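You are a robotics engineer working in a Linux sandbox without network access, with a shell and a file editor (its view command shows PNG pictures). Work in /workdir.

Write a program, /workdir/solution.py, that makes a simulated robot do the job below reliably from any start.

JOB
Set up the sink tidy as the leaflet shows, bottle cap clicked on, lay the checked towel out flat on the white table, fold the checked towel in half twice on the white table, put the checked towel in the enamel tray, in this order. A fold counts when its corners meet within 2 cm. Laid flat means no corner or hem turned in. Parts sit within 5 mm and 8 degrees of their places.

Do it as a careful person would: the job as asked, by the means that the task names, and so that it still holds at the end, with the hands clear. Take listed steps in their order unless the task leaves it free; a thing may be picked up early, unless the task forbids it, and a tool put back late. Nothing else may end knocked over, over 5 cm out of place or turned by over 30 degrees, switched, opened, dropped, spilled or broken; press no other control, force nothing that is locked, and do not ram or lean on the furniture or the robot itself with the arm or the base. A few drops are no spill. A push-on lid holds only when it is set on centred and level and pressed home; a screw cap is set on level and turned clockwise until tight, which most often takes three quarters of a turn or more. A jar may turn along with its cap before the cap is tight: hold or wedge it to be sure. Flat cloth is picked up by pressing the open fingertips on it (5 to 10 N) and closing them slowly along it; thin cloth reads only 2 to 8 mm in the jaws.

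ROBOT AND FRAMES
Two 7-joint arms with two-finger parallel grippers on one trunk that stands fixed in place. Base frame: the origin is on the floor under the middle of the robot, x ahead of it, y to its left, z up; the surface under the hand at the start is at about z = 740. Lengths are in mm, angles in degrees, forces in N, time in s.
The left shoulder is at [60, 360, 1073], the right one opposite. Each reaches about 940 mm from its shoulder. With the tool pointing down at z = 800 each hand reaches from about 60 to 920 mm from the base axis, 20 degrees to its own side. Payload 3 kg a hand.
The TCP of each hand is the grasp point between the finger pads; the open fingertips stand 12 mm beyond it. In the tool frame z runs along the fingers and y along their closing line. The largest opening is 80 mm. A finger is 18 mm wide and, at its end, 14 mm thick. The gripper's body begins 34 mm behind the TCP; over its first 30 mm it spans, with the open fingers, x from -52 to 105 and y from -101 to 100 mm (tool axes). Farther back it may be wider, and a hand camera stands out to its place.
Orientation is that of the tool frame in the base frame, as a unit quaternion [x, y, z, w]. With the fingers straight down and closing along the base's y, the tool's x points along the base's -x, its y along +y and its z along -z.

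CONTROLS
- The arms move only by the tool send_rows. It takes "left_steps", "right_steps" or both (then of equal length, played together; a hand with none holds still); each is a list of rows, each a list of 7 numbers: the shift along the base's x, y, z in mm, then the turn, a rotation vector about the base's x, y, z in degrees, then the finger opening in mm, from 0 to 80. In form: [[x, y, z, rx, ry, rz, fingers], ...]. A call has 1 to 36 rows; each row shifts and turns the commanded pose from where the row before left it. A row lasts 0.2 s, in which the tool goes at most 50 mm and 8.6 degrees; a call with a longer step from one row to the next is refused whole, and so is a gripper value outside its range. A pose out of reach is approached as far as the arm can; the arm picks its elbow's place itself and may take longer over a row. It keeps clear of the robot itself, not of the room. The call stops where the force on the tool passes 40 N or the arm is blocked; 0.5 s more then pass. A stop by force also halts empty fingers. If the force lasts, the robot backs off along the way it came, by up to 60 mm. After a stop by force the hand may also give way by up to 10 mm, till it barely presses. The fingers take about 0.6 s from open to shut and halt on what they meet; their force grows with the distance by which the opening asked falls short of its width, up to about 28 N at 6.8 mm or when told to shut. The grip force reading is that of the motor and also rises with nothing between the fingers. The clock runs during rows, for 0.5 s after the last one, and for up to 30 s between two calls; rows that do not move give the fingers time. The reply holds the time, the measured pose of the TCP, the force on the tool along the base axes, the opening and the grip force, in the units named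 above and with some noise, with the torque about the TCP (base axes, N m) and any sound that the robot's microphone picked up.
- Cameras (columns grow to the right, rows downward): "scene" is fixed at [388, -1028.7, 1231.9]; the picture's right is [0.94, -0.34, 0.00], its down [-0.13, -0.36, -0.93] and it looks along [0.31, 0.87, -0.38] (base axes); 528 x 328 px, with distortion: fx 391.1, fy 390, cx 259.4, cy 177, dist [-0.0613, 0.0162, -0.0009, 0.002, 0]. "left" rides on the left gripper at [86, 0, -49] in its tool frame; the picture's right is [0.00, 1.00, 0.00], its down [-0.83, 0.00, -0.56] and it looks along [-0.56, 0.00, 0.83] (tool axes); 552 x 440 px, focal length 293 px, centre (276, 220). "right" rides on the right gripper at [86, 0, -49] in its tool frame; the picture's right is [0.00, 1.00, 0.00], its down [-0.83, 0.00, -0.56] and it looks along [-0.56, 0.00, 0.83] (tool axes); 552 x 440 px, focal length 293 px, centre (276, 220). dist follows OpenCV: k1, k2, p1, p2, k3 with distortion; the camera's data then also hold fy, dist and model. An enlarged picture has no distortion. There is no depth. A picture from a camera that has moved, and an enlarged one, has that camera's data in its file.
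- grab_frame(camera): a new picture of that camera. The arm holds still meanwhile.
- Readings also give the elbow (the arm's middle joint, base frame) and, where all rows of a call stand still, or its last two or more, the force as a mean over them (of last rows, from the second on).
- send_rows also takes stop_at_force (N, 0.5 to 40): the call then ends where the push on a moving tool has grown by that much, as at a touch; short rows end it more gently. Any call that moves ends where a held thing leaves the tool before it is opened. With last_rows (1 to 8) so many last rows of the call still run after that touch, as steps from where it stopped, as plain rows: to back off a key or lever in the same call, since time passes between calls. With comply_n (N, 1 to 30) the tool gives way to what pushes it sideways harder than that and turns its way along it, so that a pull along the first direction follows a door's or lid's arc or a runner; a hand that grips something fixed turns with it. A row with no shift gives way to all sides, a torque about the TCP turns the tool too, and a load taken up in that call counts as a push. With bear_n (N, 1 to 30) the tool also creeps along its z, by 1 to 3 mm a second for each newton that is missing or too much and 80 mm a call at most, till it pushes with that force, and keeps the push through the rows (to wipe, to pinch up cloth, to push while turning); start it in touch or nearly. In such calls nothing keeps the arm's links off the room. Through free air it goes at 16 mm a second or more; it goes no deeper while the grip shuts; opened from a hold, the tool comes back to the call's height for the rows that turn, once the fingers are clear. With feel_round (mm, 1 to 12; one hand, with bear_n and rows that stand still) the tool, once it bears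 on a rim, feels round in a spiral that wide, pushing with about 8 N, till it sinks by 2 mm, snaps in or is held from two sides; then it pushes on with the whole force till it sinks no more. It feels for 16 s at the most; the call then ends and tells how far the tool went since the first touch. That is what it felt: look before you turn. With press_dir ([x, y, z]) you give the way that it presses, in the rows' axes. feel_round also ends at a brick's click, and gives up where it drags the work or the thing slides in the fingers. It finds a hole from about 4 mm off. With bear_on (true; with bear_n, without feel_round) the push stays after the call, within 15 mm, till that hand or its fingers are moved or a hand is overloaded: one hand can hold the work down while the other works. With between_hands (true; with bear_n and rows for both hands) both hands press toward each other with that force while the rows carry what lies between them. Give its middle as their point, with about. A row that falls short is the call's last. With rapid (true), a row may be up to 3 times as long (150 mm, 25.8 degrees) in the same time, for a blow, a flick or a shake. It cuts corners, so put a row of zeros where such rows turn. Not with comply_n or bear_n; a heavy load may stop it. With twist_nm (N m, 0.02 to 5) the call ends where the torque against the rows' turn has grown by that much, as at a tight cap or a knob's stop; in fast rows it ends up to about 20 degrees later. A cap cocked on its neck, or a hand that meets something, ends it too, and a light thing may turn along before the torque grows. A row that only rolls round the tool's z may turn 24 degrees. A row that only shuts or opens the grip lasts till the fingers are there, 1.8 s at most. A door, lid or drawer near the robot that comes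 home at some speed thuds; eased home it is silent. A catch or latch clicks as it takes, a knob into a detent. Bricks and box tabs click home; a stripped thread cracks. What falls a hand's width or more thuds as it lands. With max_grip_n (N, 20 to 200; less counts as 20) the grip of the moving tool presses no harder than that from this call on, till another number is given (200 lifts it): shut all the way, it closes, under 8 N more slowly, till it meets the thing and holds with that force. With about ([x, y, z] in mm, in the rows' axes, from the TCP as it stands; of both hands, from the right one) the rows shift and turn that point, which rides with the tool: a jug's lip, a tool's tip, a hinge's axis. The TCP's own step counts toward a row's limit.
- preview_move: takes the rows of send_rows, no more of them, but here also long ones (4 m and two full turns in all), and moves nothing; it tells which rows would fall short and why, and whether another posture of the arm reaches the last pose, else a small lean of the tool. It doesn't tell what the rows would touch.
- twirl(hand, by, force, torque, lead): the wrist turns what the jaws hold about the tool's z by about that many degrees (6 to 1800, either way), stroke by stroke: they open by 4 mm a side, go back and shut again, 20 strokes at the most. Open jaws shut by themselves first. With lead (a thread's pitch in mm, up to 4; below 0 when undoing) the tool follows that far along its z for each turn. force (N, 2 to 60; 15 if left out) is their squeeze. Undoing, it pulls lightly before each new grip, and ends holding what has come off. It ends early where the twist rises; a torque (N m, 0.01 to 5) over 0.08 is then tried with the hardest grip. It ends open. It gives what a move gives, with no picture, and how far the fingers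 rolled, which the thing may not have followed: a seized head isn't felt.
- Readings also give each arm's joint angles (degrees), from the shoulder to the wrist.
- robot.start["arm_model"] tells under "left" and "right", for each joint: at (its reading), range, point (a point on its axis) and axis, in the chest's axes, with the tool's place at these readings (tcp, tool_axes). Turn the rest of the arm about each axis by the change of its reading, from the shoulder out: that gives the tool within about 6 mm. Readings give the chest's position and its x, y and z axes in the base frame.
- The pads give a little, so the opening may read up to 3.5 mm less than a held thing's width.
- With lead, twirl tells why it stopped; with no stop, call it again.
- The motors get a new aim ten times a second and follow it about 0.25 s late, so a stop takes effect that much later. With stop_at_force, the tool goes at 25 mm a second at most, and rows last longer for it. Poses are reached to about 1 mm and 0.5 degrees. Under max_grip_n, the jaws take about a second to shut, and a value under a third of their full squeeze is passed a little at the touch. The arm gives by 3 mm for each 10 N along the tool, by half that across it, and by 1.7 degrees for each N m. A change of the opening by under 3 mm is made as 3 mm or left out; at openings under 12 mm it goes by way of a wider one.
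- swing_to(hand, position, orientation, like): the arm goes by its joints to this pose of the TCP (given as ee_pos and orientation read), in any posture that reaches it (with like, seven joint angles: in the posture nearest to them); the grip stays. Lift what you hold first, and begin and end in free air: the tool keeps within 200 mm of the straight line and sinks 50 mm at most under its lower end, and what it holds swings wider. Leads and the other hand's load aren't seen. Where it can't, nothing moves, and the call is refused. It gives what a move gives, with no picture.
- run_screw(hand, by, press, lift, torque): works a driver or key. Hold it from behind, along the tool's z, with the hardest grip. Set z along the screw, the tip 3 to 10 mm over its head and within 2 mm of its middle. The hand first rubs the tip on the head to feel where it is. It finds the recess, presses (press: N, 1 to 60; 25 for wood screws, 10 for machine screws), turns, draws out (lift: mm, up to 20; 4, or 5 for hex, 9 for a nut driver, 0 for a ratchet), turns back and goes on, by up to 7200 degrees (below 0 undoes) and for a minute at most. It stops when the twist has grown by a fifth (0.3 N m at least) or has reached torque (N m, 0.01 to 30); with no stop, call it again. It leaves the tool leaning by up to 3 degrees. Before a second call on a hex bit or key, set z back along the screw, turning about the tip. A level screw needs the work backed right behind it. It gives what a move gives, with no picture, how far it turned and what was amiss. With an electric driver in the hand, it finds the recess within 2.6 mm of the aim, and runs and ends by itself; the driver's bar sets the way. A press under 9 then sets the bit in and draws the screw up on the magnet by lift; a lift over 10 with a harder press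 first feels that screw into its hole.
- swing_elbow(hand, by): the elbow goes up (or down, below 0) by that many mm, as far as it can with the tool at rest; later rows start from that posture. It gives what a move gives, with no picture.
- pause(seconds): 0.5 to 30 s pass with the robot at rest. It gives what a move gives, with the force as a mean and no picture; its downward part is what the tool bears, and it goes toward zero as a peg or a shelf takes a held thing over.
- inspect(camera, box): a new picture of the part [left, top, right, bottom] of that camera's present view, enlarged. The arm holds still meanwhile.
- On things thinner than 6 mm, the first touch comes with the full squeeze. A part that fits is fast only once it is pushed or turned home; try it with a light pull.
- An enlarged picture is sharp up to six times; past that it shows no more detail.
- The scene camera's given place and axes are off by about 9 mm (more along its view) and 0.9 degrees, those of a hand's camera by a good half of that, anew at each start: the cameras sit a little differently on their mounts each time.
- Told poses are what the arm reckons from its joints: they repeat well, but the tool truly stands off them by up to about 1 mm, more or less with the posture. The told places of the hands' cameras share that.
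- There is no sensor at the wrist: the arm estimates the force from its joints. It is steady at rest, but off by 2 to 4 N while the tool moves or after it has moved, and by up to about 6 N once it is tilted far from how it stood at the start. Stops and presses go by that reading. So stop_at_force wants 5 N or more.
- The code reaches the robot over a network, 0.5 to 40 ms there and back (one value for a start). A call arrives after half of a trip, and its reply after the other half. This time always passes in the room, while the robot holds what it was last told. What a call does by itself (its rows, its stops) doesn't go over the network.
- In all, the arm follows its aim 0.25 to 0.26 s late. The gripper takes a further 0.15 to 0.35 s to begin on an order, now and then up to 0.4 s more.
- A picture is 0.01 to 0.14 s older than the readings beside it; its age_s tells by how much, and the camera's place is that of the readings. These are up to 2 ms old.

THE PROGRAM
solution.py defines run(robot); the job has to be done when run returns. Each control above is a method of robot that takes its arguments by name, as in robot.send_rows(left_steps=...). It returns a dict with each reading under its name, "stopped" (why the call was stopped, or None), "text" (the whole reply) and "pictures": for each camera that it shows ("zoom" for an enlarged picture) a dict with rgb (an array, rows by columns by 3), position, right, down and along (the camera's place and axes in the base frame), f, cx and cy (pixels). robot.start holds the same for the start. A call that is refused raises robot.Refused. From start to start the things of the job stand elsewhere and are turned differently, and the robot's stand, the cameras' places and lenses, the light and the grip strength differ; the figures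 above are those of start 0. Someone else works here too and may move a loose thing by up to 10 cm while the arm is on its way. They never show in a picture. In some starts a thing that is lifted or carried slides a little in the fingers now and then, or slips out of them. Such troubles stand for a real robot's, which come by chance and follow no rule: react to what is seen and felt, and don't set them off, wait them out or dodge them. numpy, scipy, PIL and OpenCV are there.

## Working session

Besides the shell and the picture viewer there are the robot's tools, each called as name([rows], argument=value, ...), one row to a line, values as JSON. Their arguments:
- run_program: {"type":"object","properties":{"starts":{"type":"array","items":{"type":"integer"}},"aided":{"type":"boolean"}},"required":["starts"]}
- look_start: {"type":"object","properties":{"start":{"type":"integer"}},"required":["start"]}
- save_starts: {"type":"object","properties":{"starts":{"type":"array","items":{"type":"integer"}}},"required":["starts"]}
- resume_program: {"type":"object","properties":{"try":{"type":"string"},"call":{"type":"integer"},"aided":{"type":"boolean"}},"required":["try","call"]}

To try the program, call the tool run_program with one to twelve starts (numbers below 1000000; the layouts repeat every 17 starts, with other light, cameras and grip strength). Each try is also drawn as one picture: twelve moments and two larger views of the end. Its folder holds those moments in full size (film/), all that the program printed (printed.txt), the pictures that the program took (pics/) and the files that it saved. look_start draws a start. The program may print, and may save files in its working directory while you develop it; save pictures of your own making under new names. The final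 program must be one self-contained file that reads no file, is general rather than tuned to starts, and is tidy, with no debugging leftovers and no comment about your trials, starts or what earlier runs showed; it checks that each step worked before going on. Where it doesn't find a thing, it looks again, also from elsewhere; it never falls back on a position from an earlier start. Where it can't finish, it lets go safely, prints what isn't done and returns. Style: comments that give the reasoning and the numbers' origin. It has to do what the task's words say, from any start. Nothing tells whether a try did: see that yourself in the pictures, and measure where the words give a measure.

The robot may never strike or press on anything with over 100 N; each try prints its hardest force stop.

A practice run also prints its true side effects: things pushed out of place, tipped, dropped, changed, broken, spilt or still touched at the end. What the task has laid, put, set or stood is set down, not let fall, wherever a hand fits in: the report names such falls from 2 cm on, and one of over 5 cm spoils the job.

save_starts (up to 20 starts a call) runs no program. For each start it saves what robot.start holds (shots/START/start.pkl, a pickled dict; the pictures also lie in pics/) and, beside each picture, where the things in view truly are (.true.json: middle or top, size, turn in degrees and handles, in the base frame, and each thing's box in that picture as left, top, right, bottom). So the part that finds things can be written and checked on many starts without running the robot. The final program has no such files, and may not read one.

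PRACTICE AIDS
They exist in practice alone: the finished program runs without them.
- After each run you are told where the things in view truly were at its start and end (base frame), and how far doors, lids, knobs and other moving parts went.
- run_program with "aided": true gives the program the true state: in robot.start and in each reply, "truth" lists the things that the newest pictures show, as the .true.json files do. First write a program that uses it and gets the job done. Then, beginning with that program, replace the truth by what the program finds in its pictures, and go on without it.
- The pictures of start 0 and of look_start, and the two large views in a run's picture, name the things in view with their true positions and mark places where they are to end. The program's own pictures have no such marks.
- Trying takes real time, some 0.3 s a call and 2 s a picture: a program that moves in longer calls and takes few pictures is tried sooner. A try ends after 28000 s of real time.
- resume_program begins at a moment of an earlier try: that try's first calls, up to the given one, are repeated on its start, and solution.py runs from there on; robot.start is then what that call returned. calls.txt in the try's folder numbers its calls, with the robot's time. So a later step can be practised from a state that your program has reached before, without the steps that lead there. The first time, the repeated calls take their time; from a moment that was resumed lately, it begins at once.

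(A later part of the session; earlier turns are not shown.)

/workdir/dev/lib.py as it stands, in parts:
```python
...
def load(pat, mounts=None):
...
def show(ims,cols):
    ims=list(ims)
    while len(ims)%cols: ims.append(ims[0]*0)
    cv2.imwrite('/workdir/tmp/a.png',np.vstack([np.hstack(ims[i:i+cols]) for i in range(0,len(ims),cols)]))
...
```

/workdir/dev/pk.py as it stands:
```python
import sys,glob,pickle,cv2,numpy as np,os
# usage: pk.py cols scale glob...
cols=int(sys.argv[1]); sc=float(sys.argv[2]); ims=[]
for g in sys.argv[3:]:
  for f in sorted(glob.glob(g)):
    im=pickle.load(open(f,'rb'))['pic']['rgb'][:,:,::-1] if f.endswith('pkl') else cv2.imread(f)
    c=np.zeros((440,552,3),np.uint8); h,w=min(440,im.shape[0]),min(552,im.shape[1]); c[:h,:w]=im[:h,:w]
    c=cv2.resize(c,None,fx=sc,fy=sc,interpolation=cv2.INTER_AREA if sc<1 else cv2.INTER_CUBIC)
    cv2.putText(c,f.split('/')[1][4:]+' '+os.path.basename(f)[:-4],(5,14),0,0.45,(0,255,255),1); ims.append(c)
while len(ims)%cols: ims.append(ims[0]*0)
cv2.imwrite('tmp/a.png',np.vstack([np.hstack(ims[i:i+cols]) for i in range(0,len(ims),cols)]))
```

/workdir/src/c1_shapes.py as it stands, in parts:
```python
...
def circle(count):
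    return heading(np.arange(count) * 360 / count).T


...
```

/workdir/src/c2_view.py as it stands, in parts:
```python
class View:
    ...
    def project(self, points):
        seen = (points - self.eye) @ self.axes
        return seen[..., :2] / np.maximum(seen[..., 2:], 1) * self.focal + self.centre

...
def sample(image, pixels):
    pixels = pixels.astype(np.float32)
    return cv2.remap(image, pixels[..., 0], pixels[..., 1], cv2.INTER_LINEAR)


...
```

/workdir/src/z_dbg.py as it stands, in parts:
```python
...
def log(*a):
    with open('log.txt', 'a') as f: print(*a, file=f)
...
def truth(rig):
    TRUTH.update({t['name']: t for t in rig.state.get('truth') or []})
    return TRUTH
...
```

run_program(starts=[1,4,7,12,13,15], aided=true)

```text
start 1: the program ran to its end; ended at 217 s after 110 calls; force stops 0; side effects: none; picture: runs/020_start1/film.png
truly, at the start (base frame, mm): sink tidy middle [646.0, -353.0, 756.0], turned 104.0 degrees; dish sponge middle [804.0, -208.0, 769.0], turned 76.0 degrees; brush cup middle [484.0, -126.0, 773.0], turned 142.0 degrees; pot brush middle [471.0, -431.0, 790.0], turned -110.0 degrees; soap bottle middle [797.0, -317.0, 797.0], turned 29.0 degrees; bottle cap middle [691.0, -201.0, 753.0], turned 121.0 degrees; checked towel middle [659.0, 128.0, 753.0], its own corners [[506.0, 11.0, 741.0], [832.0, 25.0, 741.0], [812.0, 240.0, 743.0], [484.0, 232.0, 741.0]], 39% lying open; white table top [775.0, 70.0, 740.0], turned 90.0 degrees; towel tray top [650.0, 488.0, 744.0], turned -78.0 degrees; enamel tray middle [650.0, 488.0, 754.0], turned -78.0 degrees
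truly, at the end (base frame, mm): sink tidy middle [646.0, -353.0, 756.0], turned 104.0 degrees; dish sponge middle [804.0, -208.0, 769.0], turned 76.0 degrees; brush cup middle [484.0, -126.0, 773.0], turned 142.0 degrees; pot brush middle [471.0, -431.0, 790.0], turned -110.0 degrees; soap bottle middle [797.0, -317.0, 797.0], turned 29.0 degrees; bottle cap middle [691.0, -201.0, 753.0], turned 121.0 degrees; checked towel middle [728.0, 240.0, 753.0], its own corners [[599.0, 124.0, 741.0], [571.0, 145.0, 742.0], [742.0, 133.0, 770.0], [671.0, 168.0, 742.0]], 29% lying open; white table top [775.0, 70.0, 740.0], turned 90.0 degrees
pass -1 0 0.73 z779 a125 n111; smooth 0.77 z779 a133 n115
FOLD1 push [56. 44.] [ 57. 104.] 0.58 z759 a91 n79
laid 173 FOLD2 wipe 174 [[-47, -18], [-75, 2], [96, -10], [25, 26]] 0.29 z783 a47 n42

start 4: the program ran to its end; ended at 275 s after 147 calls; force stops 0; side effects: none; picture: runs/020_start4/film.png
truly, at the start (base frame, mm): sink tidy middle [568.0, -382.0, 756.0], turned -89.0 degrees; dish sponge middle [447.0, -419.0, 769.0], turned 113.0 degrees; brush cup middle [608.0, -208.0, 773.0], turned 59.0 degrees; pot brush middle [591.0, -505.0, 790.0], turned 111.0 degrees; soap bottle middle [777.0, -445.0, 797.0], turned -57.0 degrees; bottle cap middle [786.0, -341.0, 753.0], turned 35.0 degrees; checked towel middle [617.0, 6.0, 753.0], its own corners [[466.0, -114.0, 741.0], [791.0, -97.0, 741.0], [768.0, 119.0, 743.0], [440.0, 108.0, 741.0]], 40% lying open; white table top [775.0, 20.0, 740.0], turned 90.0 degrees; towel tray top [621.0, 330.0, 744.0], turned -92.0 degrees; enamel tray middle [621.0, 330.0, 754.0], turned -92.0 degrees
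truly, at the end (base frame, mm): sink tidy middle [568.0, -382.0, 756.0], turned -89.0 degrees; dish sponge middle [447.0, -419.0, 769.0], turned 113.0 degrees; brush cup middle [608.0, -208.0, 773.0], turned 59.0 degrees; pot brush middle [591.0, -505.0, 790.0], turned 111.0 degrees; soap bottle middle [777.0, -445.0, 797.0], turned -57.0 degrees; bottle cap middle [786.0, -341.0, 753.0], turned 35.0 degrees; checked towel middle [630.0, 295.0, 756.0], its own corners [[612.0, 349.0, 746.0], [532.0, 146.0, 742.0], [523.0, 147.0, 741.0], [565.0, 299.0, 745.0]], 35% lying open; white table top [775.0, 20.0, 740.0], turned 90.0 degrees; towel tray top [620.0, 329.0, 744.0], turned -92.0 degrees; enamel tray middle [620.0, 329.0, 754.0], turned -92.0 degrees
pass 1 0 0.92 z762 a162 n132; smooth 0.96 z759 a169 n135
FOLD1 wipe [-12.  19.] [-19.   9.] 0.51 z761 a88 n74
laid 48 FOLD2 wipe 57 [[-24, 30], [14, -13], [-1, -11], [10, -6]] 0.17 z796 a27 n29
regrip 40 3.5 100 LOADED 221 0.35 z798 a59 n47

start 7: the program ran to its end; ended at 259 s after 140 calls; force stops 0; side effects: none; picture: runs/020_start7/film.png
truly, at the start (base frame, mm): sink tidy middle [502.0, -379.0, 756.0], turned -31.0 degrees; dish sponge middle [674.0, -426.0, 769.0], turned 11.0 degrees; brush cup middle [532.0, -203.0, 773.0], turned -119.0 degrees; pot brush middle [433.0, -514.0, 790.0], turned 130.0 degrees; soap bottle middle [699.0, -209.0, 797.0], turned -104.0 degrees; bottle cap middle [743.0, -335.0, 753.0], turned -171.0 degrees; checked towel middle [579.0, 33.0, 753.0], its own corners [[400.0, -35.0, 741.0], [715.0, -116.0, 741.0], [758.0, 95.0, 746.0], [443.0, 183.0, 741.0]], 39% lying open; white table top [725.0, 20.0, 740.0], turned 90.0 degrees; towel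 tray top [568.0, 336.0, 744.0], turned -77.0 degrees; enamel tray middle [568.0, 336.0, 754.0], turned -77.0 degrees
truly, at the end (base frame, mm): sink tidy middle [502.0, -379.0, 756.0], turned -31.0 degrees; dish sponge middle [674.0, -426.0, 769.0], turned 11.0 degrees; brush cup middle [532.0, -203.0, 773.0], turned -119.0 degrees; pot brush middle [433.0, -514.0, 790.0], turned 130.0 degrees; soap bottle middle [700.0, -209.0, 797.0], turned -104.0 degrees; bottle cap middle [743.0, -335.0, 753.0], turned -171.0 degrees; checked towel middle [570.0, 333.0, 749.0], its own corners [[450.0, 242.0, 745.0], [489.0, 217.0, 749.0], [470.0, 217.0, 745.0], [490.0, 216.0, 745.0]], 26% lying open; white table top [725.0, 20.0, 740.0], turned 90.0 degrees; towel tray top [568.0, 336.0, 744.0], turned -77.0 degrees; enamel tray middle [568.0, 336.0, 754.0], turned -77.0 degrees
pass 1 0 0.9 z761 a160 n128; smooth 0.94 z759 a165 n129
FOLD1 open [-13.  20.] [-17.  -7.] 0.5 z758 a86 n71
laid 47 FOLD2 open 48 [[-25, 14], [13, -15], [-6, -16], [18, 18]] 0.27 z772 a45 n45
regrip 30 3.5 54 LOADED 48 0.26 z778 a43 n40

start 12: the program ran to its end; ended at 270 s after 140 calls; force stops 0; side effects: none; picture: runs/020_start12/film.png
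truly, at the start (base frame, mm): sink tidy middle [569.0, -488.0, 756.0], turned 111.0 degrees; dish sponge middle [574.0, -193.0, 769.0], turned 39.0 degrees; brush cup middle [502.0, -340.0, 773.0], turned 87.0 degrees; pot brush middle [410.0, -201.0, 790.0], turned -48.0 degrees; soap bottle middle [622.0, -300.0, 797.0], turned -16.0 degrees; bottle cap middle [409.0, -362.0, 753.0], turned 29.0 degrees; checked towel middle [635.0, 89.0, 753.0], its own corners [[447.0, 47.0, 741.0], [748.0, -78.0, 741.0], [820.0, 126.0, 743.0], [520.0, 257.0, 741.0]], 40% lying open; white table top [725.0, 20.0, 740.0], turned 90.0 degrees; towel tray top [602.0, 428.0, 744.0], turned -72.0 degrees; enamel tray middle [602.0, 428.0, 754.0], turned -72.0 degrees
truly, at the end (base frame, mm): sink tidy middle [569.0, -488.0, 756.0], turned 111.0 degrees; dish sponge middle [574.0, -193.0, 769.0], turned 39.0 degrees; brush cup middle [502.0, -340.0, 773.0], turned 87.0 degrees; pot brush middle [410.0, -201.0, 790.0], turned -48.0 degrees; soap bottle middle [622.0, -300.0, 797.0], turned -16.0 degrees; bottle cap middle [409.0, -362.0, 753.0], turned 29.0 degrees; checked towel middle [609.0, 403.0, 755.0], its own corners [[513.0, 412.0, 745.0], [545.0, 235.0, 741.0], [533.0, 242.0, 741.0], [540.0, 389.0, 745.0]], 36% lying open; white table top [725.0, 20.0, 740.0], turned 90.0 degrees; towel tray top [602.0, 428.0, 744.0], turned -72.0 degrees; enamel tray middle [602.0, 428.0, 754.0], turned -72.0 degrees
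pass 1 0 0.93 z759 a166 n131; smooth 0.94 z760 a167 n131
FOLD1 roll [-7. 15.] [-10. -10.] 0.5 z772 a86 n71
laid 48 FOLD2 open 46 [[-24, 14], [16, -7], [2, -7], [6, 1]] 0.19 z786 a29 n27
regrip 40 3.4 49 LOADED 180 0.36 z786 a62 n61

start 13: the program ran to its end; ended at 224 s after 114 calls; force stops 0; side effects: none; picture: runs/020_start13/film.png
truly, at the start (base frame, mm): sink tidy middle [422.0, -391.0, 756.0], turned -86.0 degrees; dish sponge middle [534.0, -273.0, 769.0], turned -12.0 degrees; brush cup middle [565.0, -406.0, 773.0], turned 86.0 degrees; pot brush middle [330.0, -244.0, 790.0], turned -163.0 degrees; soap bottle middle [418.0, -130.0, 797.0], turned 108.0 degrees; bottle cap middle [294.0, -412.0, 753.0], turned -124.0 degrees; checked towel middle [533.0, 79.0, 753.0], its own corners [[353.0, 10.0, 741.0], [668.0, -71.0, 741.0], [711.0, 141.0, 742.0], [395.0, 227.0, 741.0]], 39% lying open; white table top [625.0, 70.0, 740.0], turned 90.0 degrees; towel tray top [564.0, 404.0, 744.0], turned -69.0 degrees; enamel tray middle [564.0, 404.0, 754.0], turned -69.0 degrees; sink tidy leaflet middle [820.0, -266.0, 873.0], turned -98.0 degrees
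truly, at the end (base frame, mm): sink tidy middle [422.0, -391.0, 756.0], turned -86.0 degrees; dish sponge middle [534.0, -273.0, 769.0], turned -12.0 degrees; brush cup middle [565.0, -406.0, 773.0], turned 86.0 degrees; pot brush middle [330.0, -244.0, 790.0], turned -163.0 degrees; soap bottle middle [418.0, -130.0, 797.0], turned 108.0 degrees; bottle cap middle [294.0, -412.0, 753.0], turned -124.0 degrees; checked towel middle [657.0, 163.0, 746.0], its own corners [[557.0, 72.0, 741.0], [613.0, 39.0, 741.0], [554.0, 52.0, 743.0], [568.0, 62.0, 741.0]], 27% lying open; white table top [625.0, 70.0, 740.0], turned 90.0 degrees; towel tray top [564.0, 703.0, 744.0], turned -69.0 degrees; sink tidy leaflet middle [820.0, -266.0, 873.0], turned -98.0 degrees
pass 1 0 0.9 z767 a159 n131; smooth 0.93 z762 a162 n128
FOLD1 push [-31.  18.] [-27. -42.] 0.52 z763 a87 n71
laid 66 FOLD2 roll 65 [[-16, 16], [40, -17], [-19, -4], [-5, 6]] 0.27 z775 a44 n39

start 15: the program ran to its end; ended at 218 s after 114 calls; force stops 0; side effects: none; picture: runs/020_start15/film.png
truly, at the start (base frame, mm): sink tidy middle [461.0, -420.0, 756.0], turned -55.0 degrees; dish sponge middle [648.0, -459.0, 769.0], turned 70.0 degrees; brush cup middle [460.0, -197.0, 773.0], turned -39.0 degrees; pot brush middle [680.0, -266.0, 790.0], turned 75.0 degrees; soap bottle middle [771.0, -427.0, 797.0], turned -33.0 degrees; bottle cap middle [616.0, -207.0, 753.0], turned 78.0 degrees; checked towel middle [589.0, 123.0, 753.0], its own corners [[475.0, -31.0, 741.0], [784.0, 72.0, 741.0], [708.0, 272.0, 743.0], [391.0, 177.0, 741.0]], 39% lying open; white table top [725.0, 70.0, 740.0], turned 90.0 degrees; towel tray top [685.0, 453.0, 744.0], turned -88.0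 degrees; enamel tray middle [685.0, 453.0, 754.0], turned -88.0 degrees
truly, at the end (base frame, mm): sink tidy middle [461.0, -420.0, 756.0], turned -55.0 degrees; dish sponge middle [648.0, -459.0, 769.0], turned 70.0 degrees; brush cup middle [460.0, -197.0, 773.0], turned -39.0 degrees; pot brush middle [680.0, -266.0, 790.0], turned 75.0 degrees; soap bottle middle [771.0, -427.0, 797.0], turned -33.0 degrees; bottle cap middle [616.0, -207.0, 753.0], turned 78.0 degrees; checked towel middle [691.0, 207.0, 758.0], its own corners [[567.0, 96.0, 741.0], [556.0, 137.0, 747.0], [683.0, 165.0, 741.0], [619.0, 159.0, 744.0]], 23% lying open; white table top [725.0, 70.0, 740.0], turned 90.0 degrees; towel tray top [685.0, 590.0, 744.0], turned -88.0 degrees; sink tidy leaflet middle [963.0, -159.0, 873.0], turned -86.0 degrees
pass -1 0 0.67 z775 a118 n98; smooth 0.71 z775 a125 n98
FOLD1 wipe [65. 30.] [71. 79.] 0.55 z762 a81 n68
laid 175 FOLD2 roll 135 [[-39, -43], [-50, -2], [77, 26], [13, 20]] 0.23 z793 a38 n38
```

```bash
cd /workdir; python3 dev/pk.py 6 0.5 'runs/020_start*/*_pleated.pkl' 'runs/020_start*/*_pass.pkl' 'runs/020_start*/*_smooth.pkl' 'runs/020_start*/*_fold1.pkl' 'runs/020_start*/*_fold2.pkl'; grep -E "towel|held" runs/020_start7/log.txt | cut -c1-130
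```

```text
  [51] towel pleated [[400, -35, 741], [715, -116, 741], [758, 95, 746], [442, 183, 741]] 780.0 0.39
   held corner [2.2, 2.7]
  [100] towel pass [[378, -96, 741], [693, -54, 741], [704, 405, 742], [371, 419, 741]] 761.0 0.9
  [122] towel smooth [[397, -100, 741], [725, -53, 741], [731, 421, 743], [382, 414, 741]] 759.0 0.94
   held middle1 [2.4, 2.4]
  [150] towel hang1 [[404, 29, 778], [737, 12, 807], [738, 53, 764], [396, 35, 779]] 1031.0 0.07
  [170] towel fold1 [[403, 49, 743], [751, 75, 741], [734, 68, 741], [390, 69, 741]] 758.0 0.5
   held middle2 [3.8, 3.5]
  [197] towel hang2 [[517, -7, 814], [561, -18, 785], [534, -8, 790], [546, -3, 782]] 966.0 0.07
  [202] towel laid2 [[511, 4, 741], [551, -20, 743], [531, -25, 741], [547, 2, 741]] 791.0 0.23
  [216] towel fold2 [[517, -3, 741], [555, -32, 742], [536, -33, 741], [560, 1, 741]] 772.0 0.27
  [246] towel regrip [[513, 8, 741], [555, -26, 746], [536, -26, 741], [564, 5, 741]] 809.0 0.24
  [259] towel loaded [[450, 242, 745], [489, 217, 749], [470, 217, 745], [490, 216, 745]] 778.0 0.26
```

View /workdir/tmp/a.png

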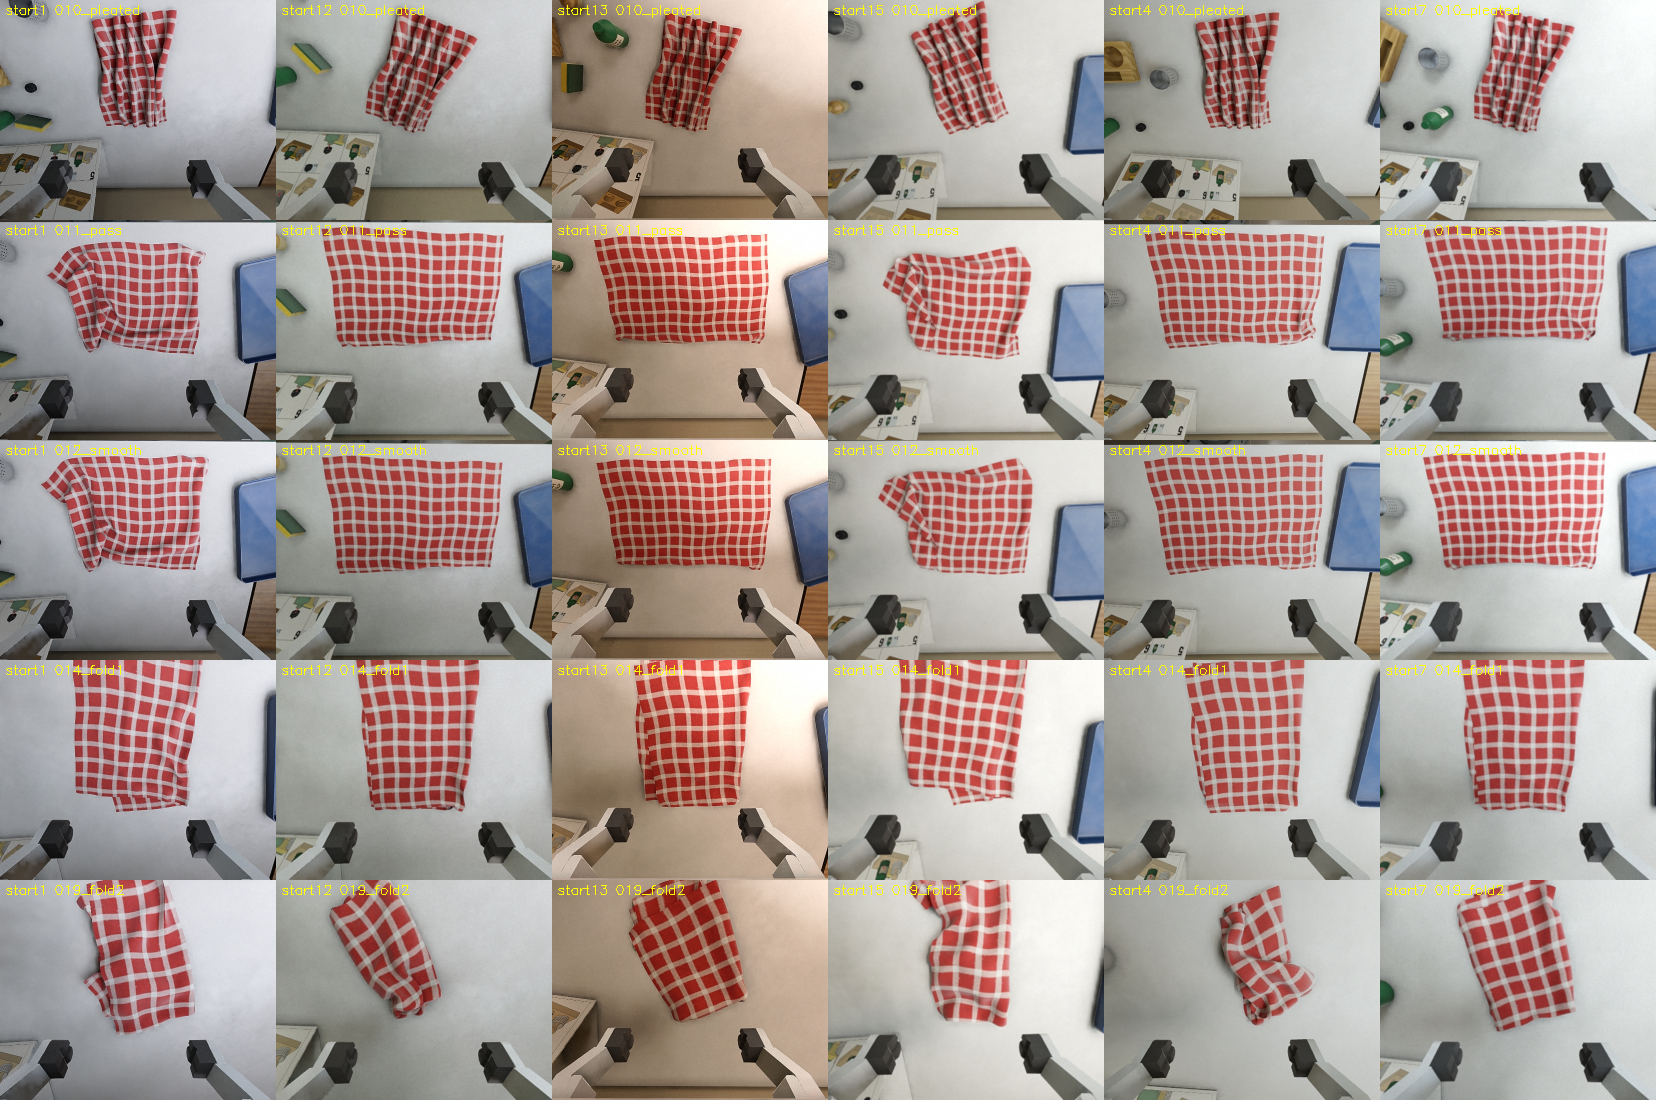

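```bash
cd /workdir; cat > tmp/t.py <<'E'
exec(open('/workdir/dev/lib.py').read())
ims=[]
for s in (7,12):
  for tag in ('pass','smooth'):
    v=load(f'/workdir/runs/020_start{s}/*_{tag}.pkl')[0]
    c=np.array(v.truth['checked towel']['own_corners']); m=c.mean(0)
    ys,xs=np.meshgrid(m[1]-290+np.arange(0,580,0.72),m[0]-200+np.arange(0,400,0.72))
    im=sample(v.rgb,v.project(np.dstack([xs,ys,xs*0+742])))[:,:,::-1].astype(np.uint8).copy()
    for p in c: cv2.circle(im,(int((p[1]-m[1]+290)/.72),int((p[0]-m[0]+200)/.72)),4,(255,0,0),1)
    ims.append(im)
show(ims,2)
E
python3 tmp/t.py
```

```text
(no output)
```

View /workdir/tmp/a.png

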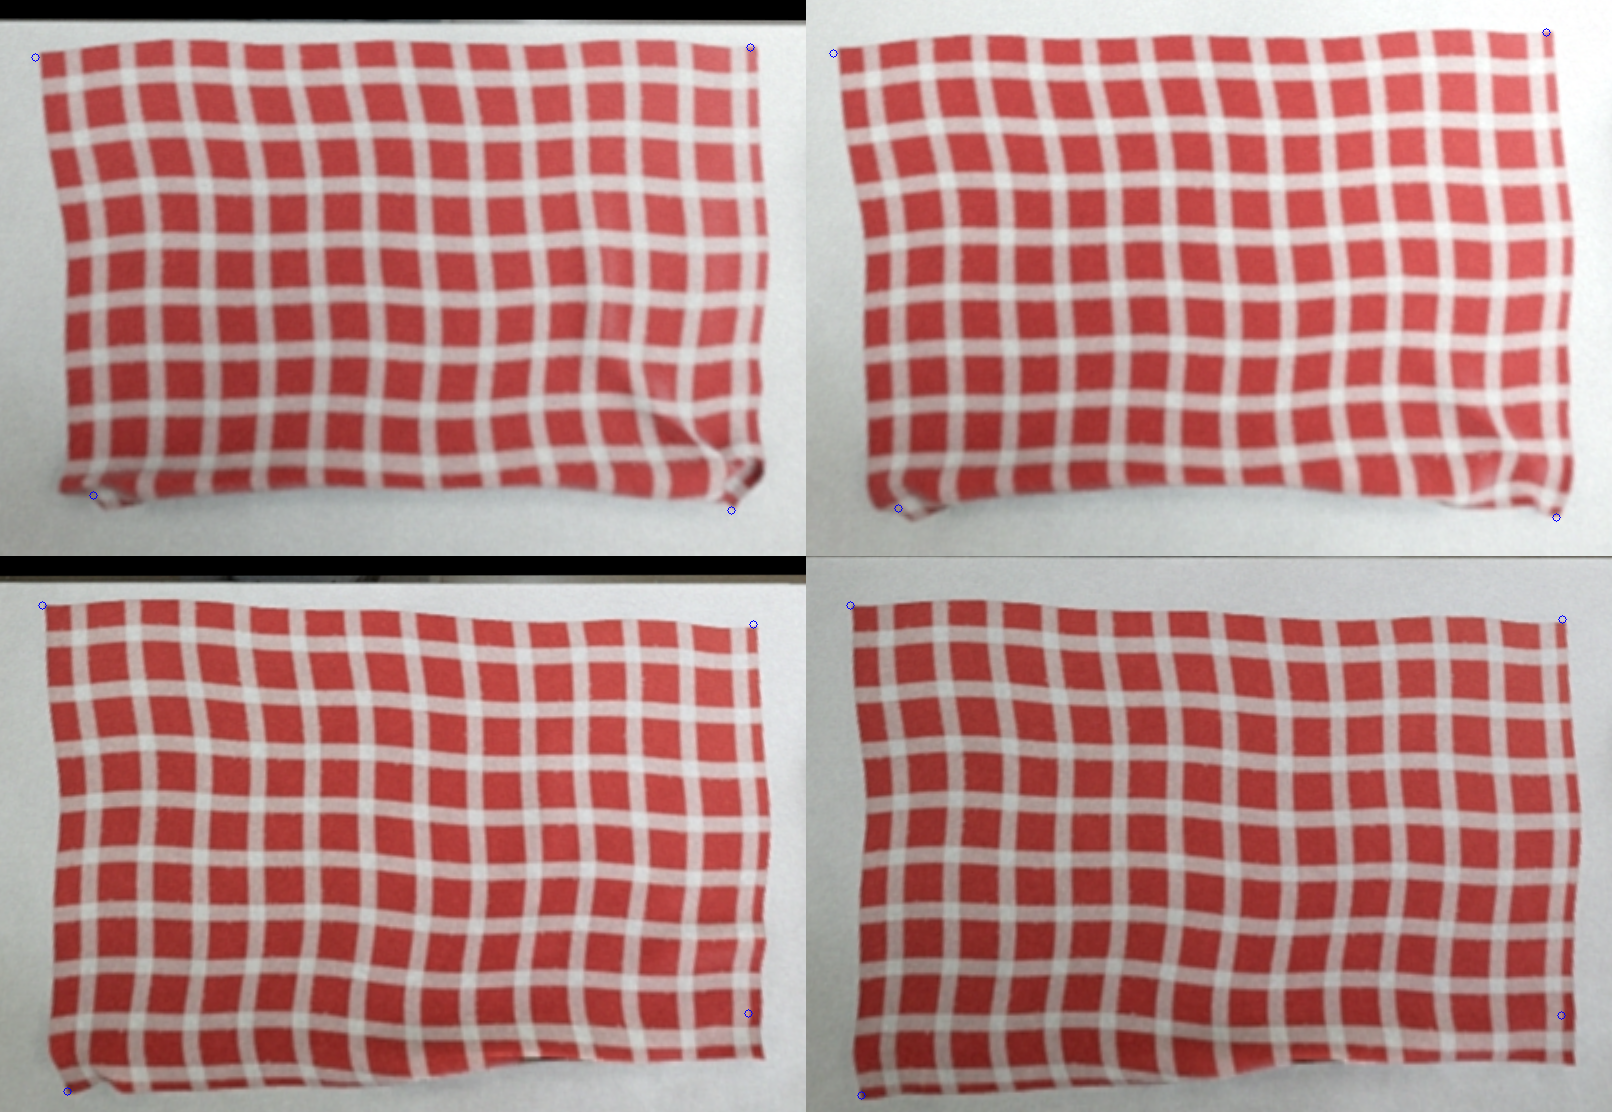

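```bash
cd /workdir; head -9 runs/020_start1/log.txt | cut -c1-200; head -7 runs/020_start15/log.txt | cut -c1-200; ls runs/020_start1/film; sed -n 20,45p runs/020_start1/calls.txt | cut -c1-150; python3 dev/layouts.py | cut -c1-200
```

```text
   MOVED tray [650. 488. 740. -78.   0.   0.] [651. 687. 740. -78.   0.   0.] 
   tray [651. 687. 740. -78.   0.   0.] [650.         687.19821362] -78.0
  [43] towel pleated [[506, 11, 741], [832, 25, 741], [812, 240, 743], [484, 232, 741]] 780.0 0.39
   cloth 69232 56 True [356. 228.] 0 [[507.0, 13.0], [827.0, 26.0], [811.0, 238.0], [483.0, 241.0]]
   bear [[6.3, 6.0], [8.5, 8.4]] [np.float64(751.9), np.float64(751.8)] [[0.13, 0.14, -0.01], [-0.3, -0.07, 0.22]]
   held corner [2.3, 2.5]
  [88] towel pass [[548, -11, 758], [799, 88, 741], [802, 446, 747], [486, 453, 741]] 779.0 0.73
   cloth 125692 111 True [340. 476.] -1 [[483.0, 46.0], [793.0, 88.0], [801.0, 447.0], [496.0, 437.0]]
   bear [[4.6, 3.5], [4.6, 5.7]] [np.float64(753.6), np.float64(753.5)] [[0.09, 0.0, 0.03], [0.0, 0.11, 0.23]]
   MOVED tray [685. 453. 740. -88.   0.   0.] [685. 590. 740. -88.   0.   0.] 
   tray [685. 590. 740. -88.   0.   0.] [685.         591.01234165] -88.0
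  [42] towel pleated [[475, -31, 741], [784, 72, 741], [708, 272, 743], [391, 177, 741]] 779.0 0.39
   cloth 67889 61 False [357. 225.] 16 [[472.0, -30.0], [781.0, 74.0], [707.0, 269.0], [386.0, 177.0]]
   bear [[4.3, 6.5], [6.9, 7.1]] [np.float64(751.9), np.float64(753.1)] [[0.23, -0.39, 0.14], [-0.02, 0.0, 0.02]]
   held corner [1.6, 2.4]
  [83] towel pass [[529, -68, 742], [743, 64, 749], [758, 370, 741], [471, 324, 741]] 775.0 0.67
00_0s.png
01_17s.png
02_36s.png
03_47s.png
04_64s.png
05_82s.png
06_102s.png
07_125s.png
08_147s.png
09_164s.png
10_196s.png
11_217s.png
20 33.5 s send_rows
21 36.2 s send_rows
22 37.4 s send_rows
23 39.1 s send_rows
24 39.1 s grab_frame
25 42.2 s send_rows
26 43.1 s swing_to
27 43.1 s grab_frame
28 47.3 s send_rows
29 51.4 s swing_to
30 53.1 s send_rows
31 54.6 s send_rows
32 55.5 s send_rows
33 56.5 s send_rows
34 57.4 s send_rows
35 58.3 s send_rows
36 61.2 s send_rows
37 62.4 s send_rows
38 63.7 s send_rows
39 68.2 s send_rows
40 69.7 s send_rows
41 76.0 s send_rows
42 77.2 s send_rows
43 79.4 s send_rows
44 80.5 s send_rows
45 82.0 s send_rows
0 310.0 [('y', 21, 590, 40, 65), ('x', 47, 640, 140, 10)] [([865.0, -258.0, 873.0], -86.0)] 3
1 410.0 [('y', 59, 680, 50, 100), ('x', 26, 690, 0, 0)] [] 2
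2 410.0 [('y', -9, 770, 140, 100), ('x', 20, 680, 70, 0)] [] 2
3 410.0 [('y', -7, 790, 0, 90), ('x', 20, 680, 60, 0)] [] 2
4 410.0 [('y', 5, 770, -60, 85), ('x', 26, 690, 0, 0)] [] 2
5 310.0 [('y', 57, 540, 0, 90), ('x', 24, 650, 120, 5)] [([869.0, -265.0, 873.0], -87.0)] 3
6 260.0 [('y', 32, 500, 30, 100), ('x', 25, 640, 190, 20)] [([842.0, -181.0, 873.0], -84.0)] 3
7 360.0 [('y', 31, 690, -50, 105), ('x', 49, 660, -30, 0)] [] 2
8 410.0 [('y', 28, 720, -60, 80), ('x', 26, 690, 0, 0)] [] 2
9 310.0 [('y', -59, 460, 60, 80), ('x', 0, 570, 50, 0)] [([891.0, -318.0, 873.0], -80.0)] 3
10 460.0 [('y', -11, 750, 30, 105), ('x', 0, 710, -20, 0)] [] 2
11 360.0 [('y', 36, 570, -10, 90), ('x', 40, 670, 70, 5)] [([900.0, -331.0, 873.0], -83.0)] 3
12 360.0 [('y', 83, 690, -70, 85), ('x', 50, 660, -20, 0)] [] 2
13 260.0 [('y', 21, 510, -40, 85), ('x', 17, 590, 90, 20)] [([820.0, -266.0, 873.0], -98.0)] 3
14 360.0 [('y', 51, 650, -40, 95), ('x', 50, 660, -20, 0)] [] 2
15 360.0 [('y', 86, 690, -10, 90), ('x', 50, 660, -20, 0)] [] 2
16 310.0 [('y', -3, 520, 20, 80), ('x', 0, 560, -60, 0)] [([910.0, -220.0, 873.0], -90.0)] 3
```

View /workdir/runs/020_start1/film.png

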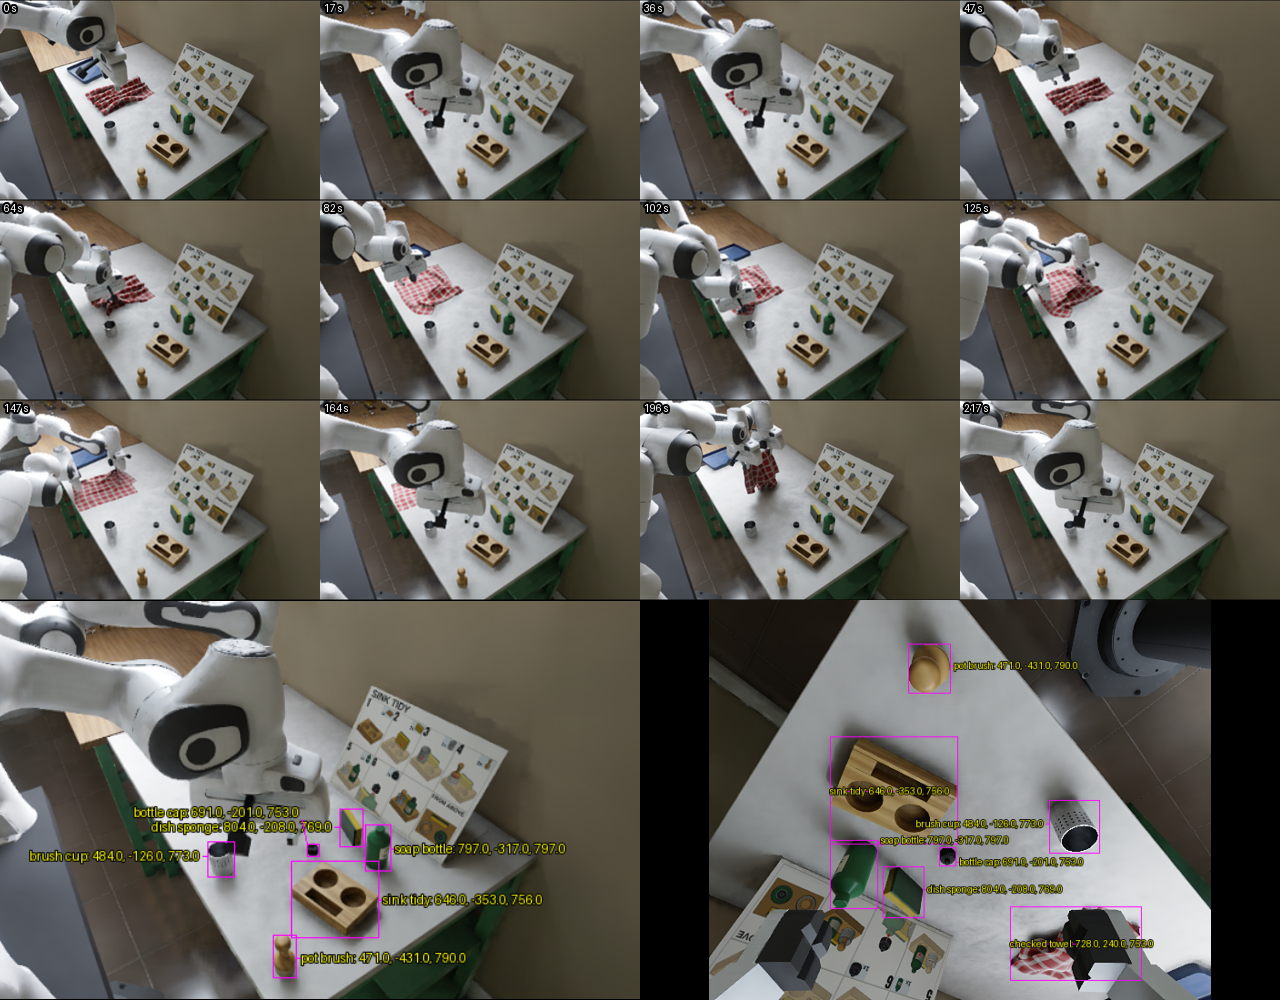

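```bash
cd /workdir; cat > tmp/t.py <<'E'
exec(open('/workdir/dev/lib.py').read())
ims=[]
for s in (7,12,4):
  os.system(f"grep 'held middle2' /workdir/runs/020_start{s}/log.txt")
  for f in sorted(glob.glob(f'/workdir/runs/020_start{s}/*_lifted.pkl')): ims.append(cv2.resize(pickle.load(open(f,'rb'))['pic']['rgb'][:,:,::-1],(414,330)))
  for tag in ('hang2','laid2'):
    d=pickle.load(open(glob.glob(f'/workdir/runs/020_start{s}/*_{tag}.pkl')[0],'rb')); p=d['pic']
    c=np.array([t for t in d['truth'] if t['name']=='checked towel'][0]['centre'])-p['position']
    u=[p['cx']+p['f']*(c@p['right'])/(c@p['along']),p['cy']+p['f']*(c@p['down'])/(c@p['along'])]
    ims.append(cv2.warpAffine(p['rgb'][:,:,::-1].copy(),np.array([[3,0,207-3*u[0]],[0,3,185-3*u[1]]]),(414,330),flags=cv2.INTER_CUBIC))
show(ims,4)
E
python3 tmp/t.py
```

```text
   held middle2 [3.8, 3.5]
   held middle2 [3.6, 5.8]
   held middle2 [3.1, 9.8]
```

View /workdir/tmp/a.png

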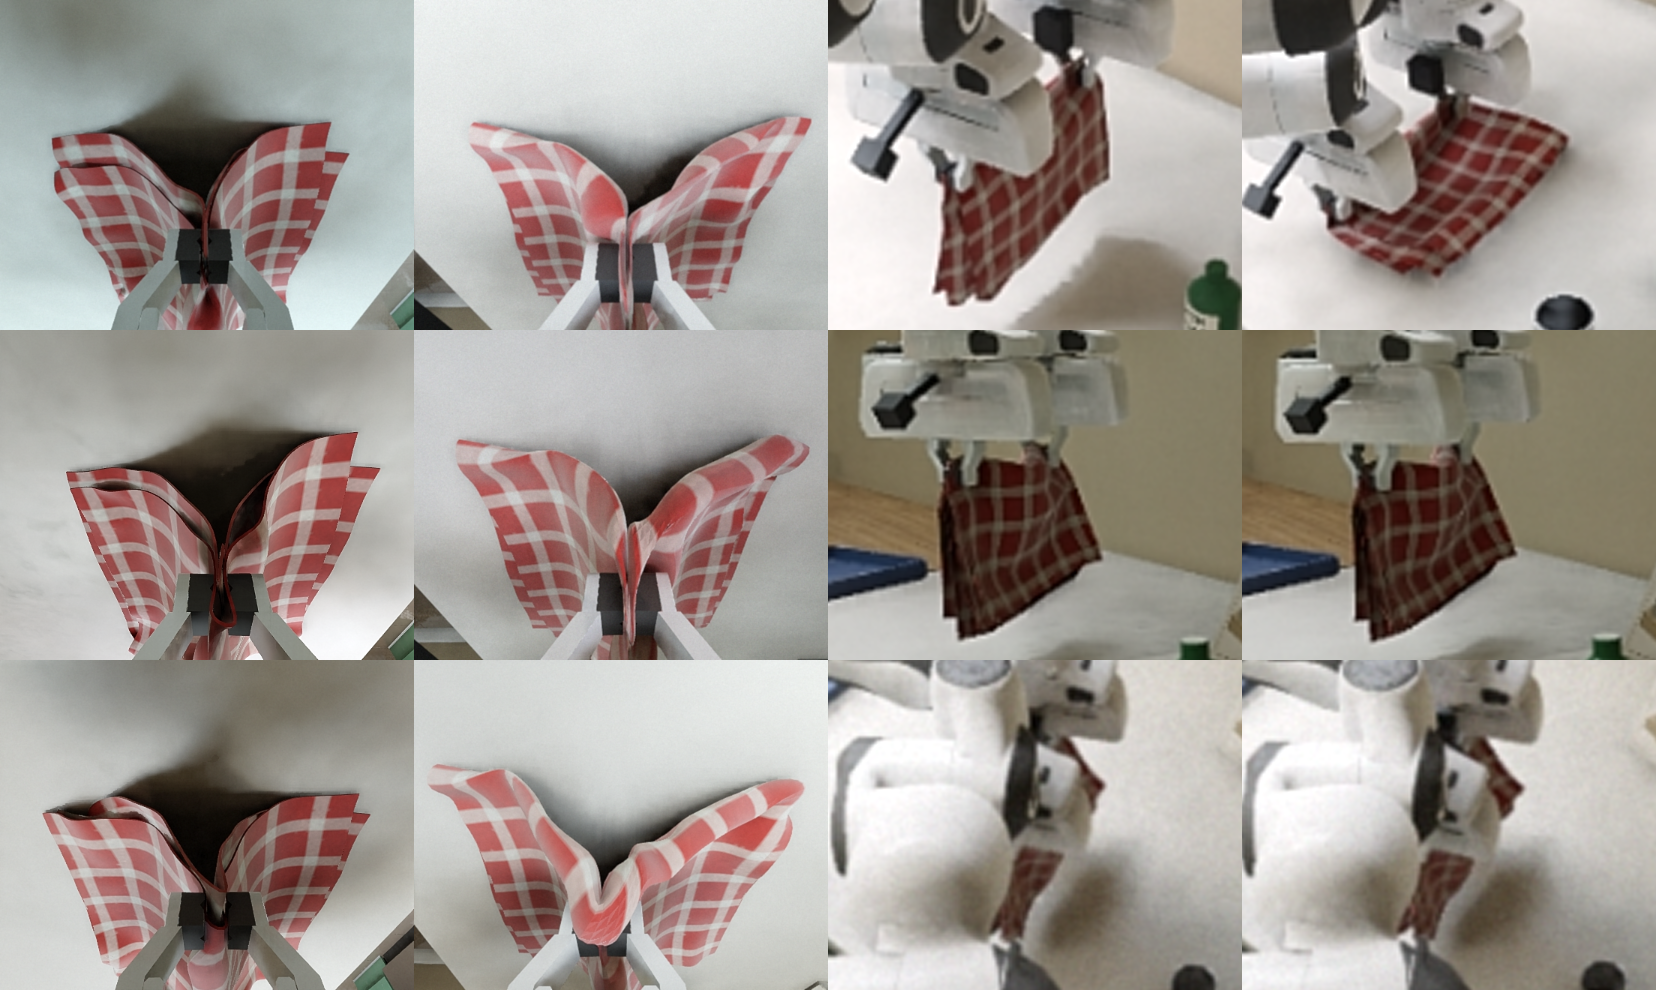

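```bash
cd /workdir; grep -E "STOP|SHORT|refused" runs/020_start*/log.txt | cut -c6-260; grep -E "hang2|laid2" runs/020_start12/log.txt; grep -A2 "held middle2" runs/019_start12/log.txt | cut -c1-100
```

```text
020_start1/log.txt:   SHORT [603.0, 125.0, 950.0, 12.0, 0.0, 0.0] ['left hand 20 (row 20: the arm would meet the other arm; short by 8.0 mm and 2.0 degrees)']
020_start1/log.txt:   SHORT [560.0, 325.0, 766.0, 12.0, -6.0, 5.0] ['right hand 5 (row 5: the arm is stretched; short by 7.0 mm and 0.0 degrees)']
020_start12/log.txt:   SHORT [618.0, 68.0, 950.0, 18.0, 0.0, 0.0] ['left hand 20 (row 20: the arm would meet the other arm; short by 7.0 mm and 2.0 degrees)']
020_start12/log.txt:   SHORT [575.0, 202.0, 775.0, 18.0, 0.0, 0.0] ['left hand 1 (row 1: the arm would meet the other arm; short by 11.0 mm and 2.0 degrees)']
020_start15/log.txt:   SHORT [584.0, 103.0, 950.0, 2.0, 0.0, 0.0] ['left hand 18 (row 18: the arm would meet the other arm; short by 10.0 mm and 3.0 degrees)', 'right hand 18 (row 18: the arm would meet the other arm; short by 2.0 mm and 3.0 degrees)']
020_start15/log.txt:   STOP stopped in row 19 (left hand): the arm was blocked (arm near the other arm); the commanded [[696.0, 174.0, 943.0, -145.0, -0.0, 0.0], [569.0, 89.0, 949.0, 36.0, 0.0, -0.0]]
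020_start15/log.txt:   SHORT [579.0, 243.0, 775.0, 2.0, -3.0, 3.0] ['left hand 1 (row 1: the arm would meet the other arm; short by 7.0 mm and 2.0 degrees)']
020_start15/log.txt:   SHORT [578.0, 273.0, 792.0, 2.0, -14.0, -7.0] ['right hand 5 (row 5: the arm is stretched; short by 8.0 mm and 0.0 degrees)']
020_start4/log.txt:   SHORT [461.0, 347.0, 766.0, 0.0, 0.0, 0.0] ['right hand 8 (row 8: the arm is stretched; short by 5.0 mm and 0.0 degrees)']
020_start4/log.txt:   SHORT [510.0, -13.0, 950.0, -2.0, -0.0, 0.0] ['left hand 19 (row 19: the arm would meet the other arm; short by 14.0 mm and 4.0 degrees)']
020_start4/log.txt:   SHORT [515.0, 127.0, 775.0, -2.0, 0.0, 0.0] ['left hand 1 (row 1: the arm would meet the other arm; short by 4.0 mm and 1.0 degrees)']
  [198] towel hang2 [[571, 43, 814], [615, 43, 798], [604, 36, 799], [592, 58, 785]] 966.0 0.09
  [198] towel laid2 [[572, 48, 806], [617, 47, 790], [605, 41, 790], [594, 64, 777]] 965.0 0.09
```

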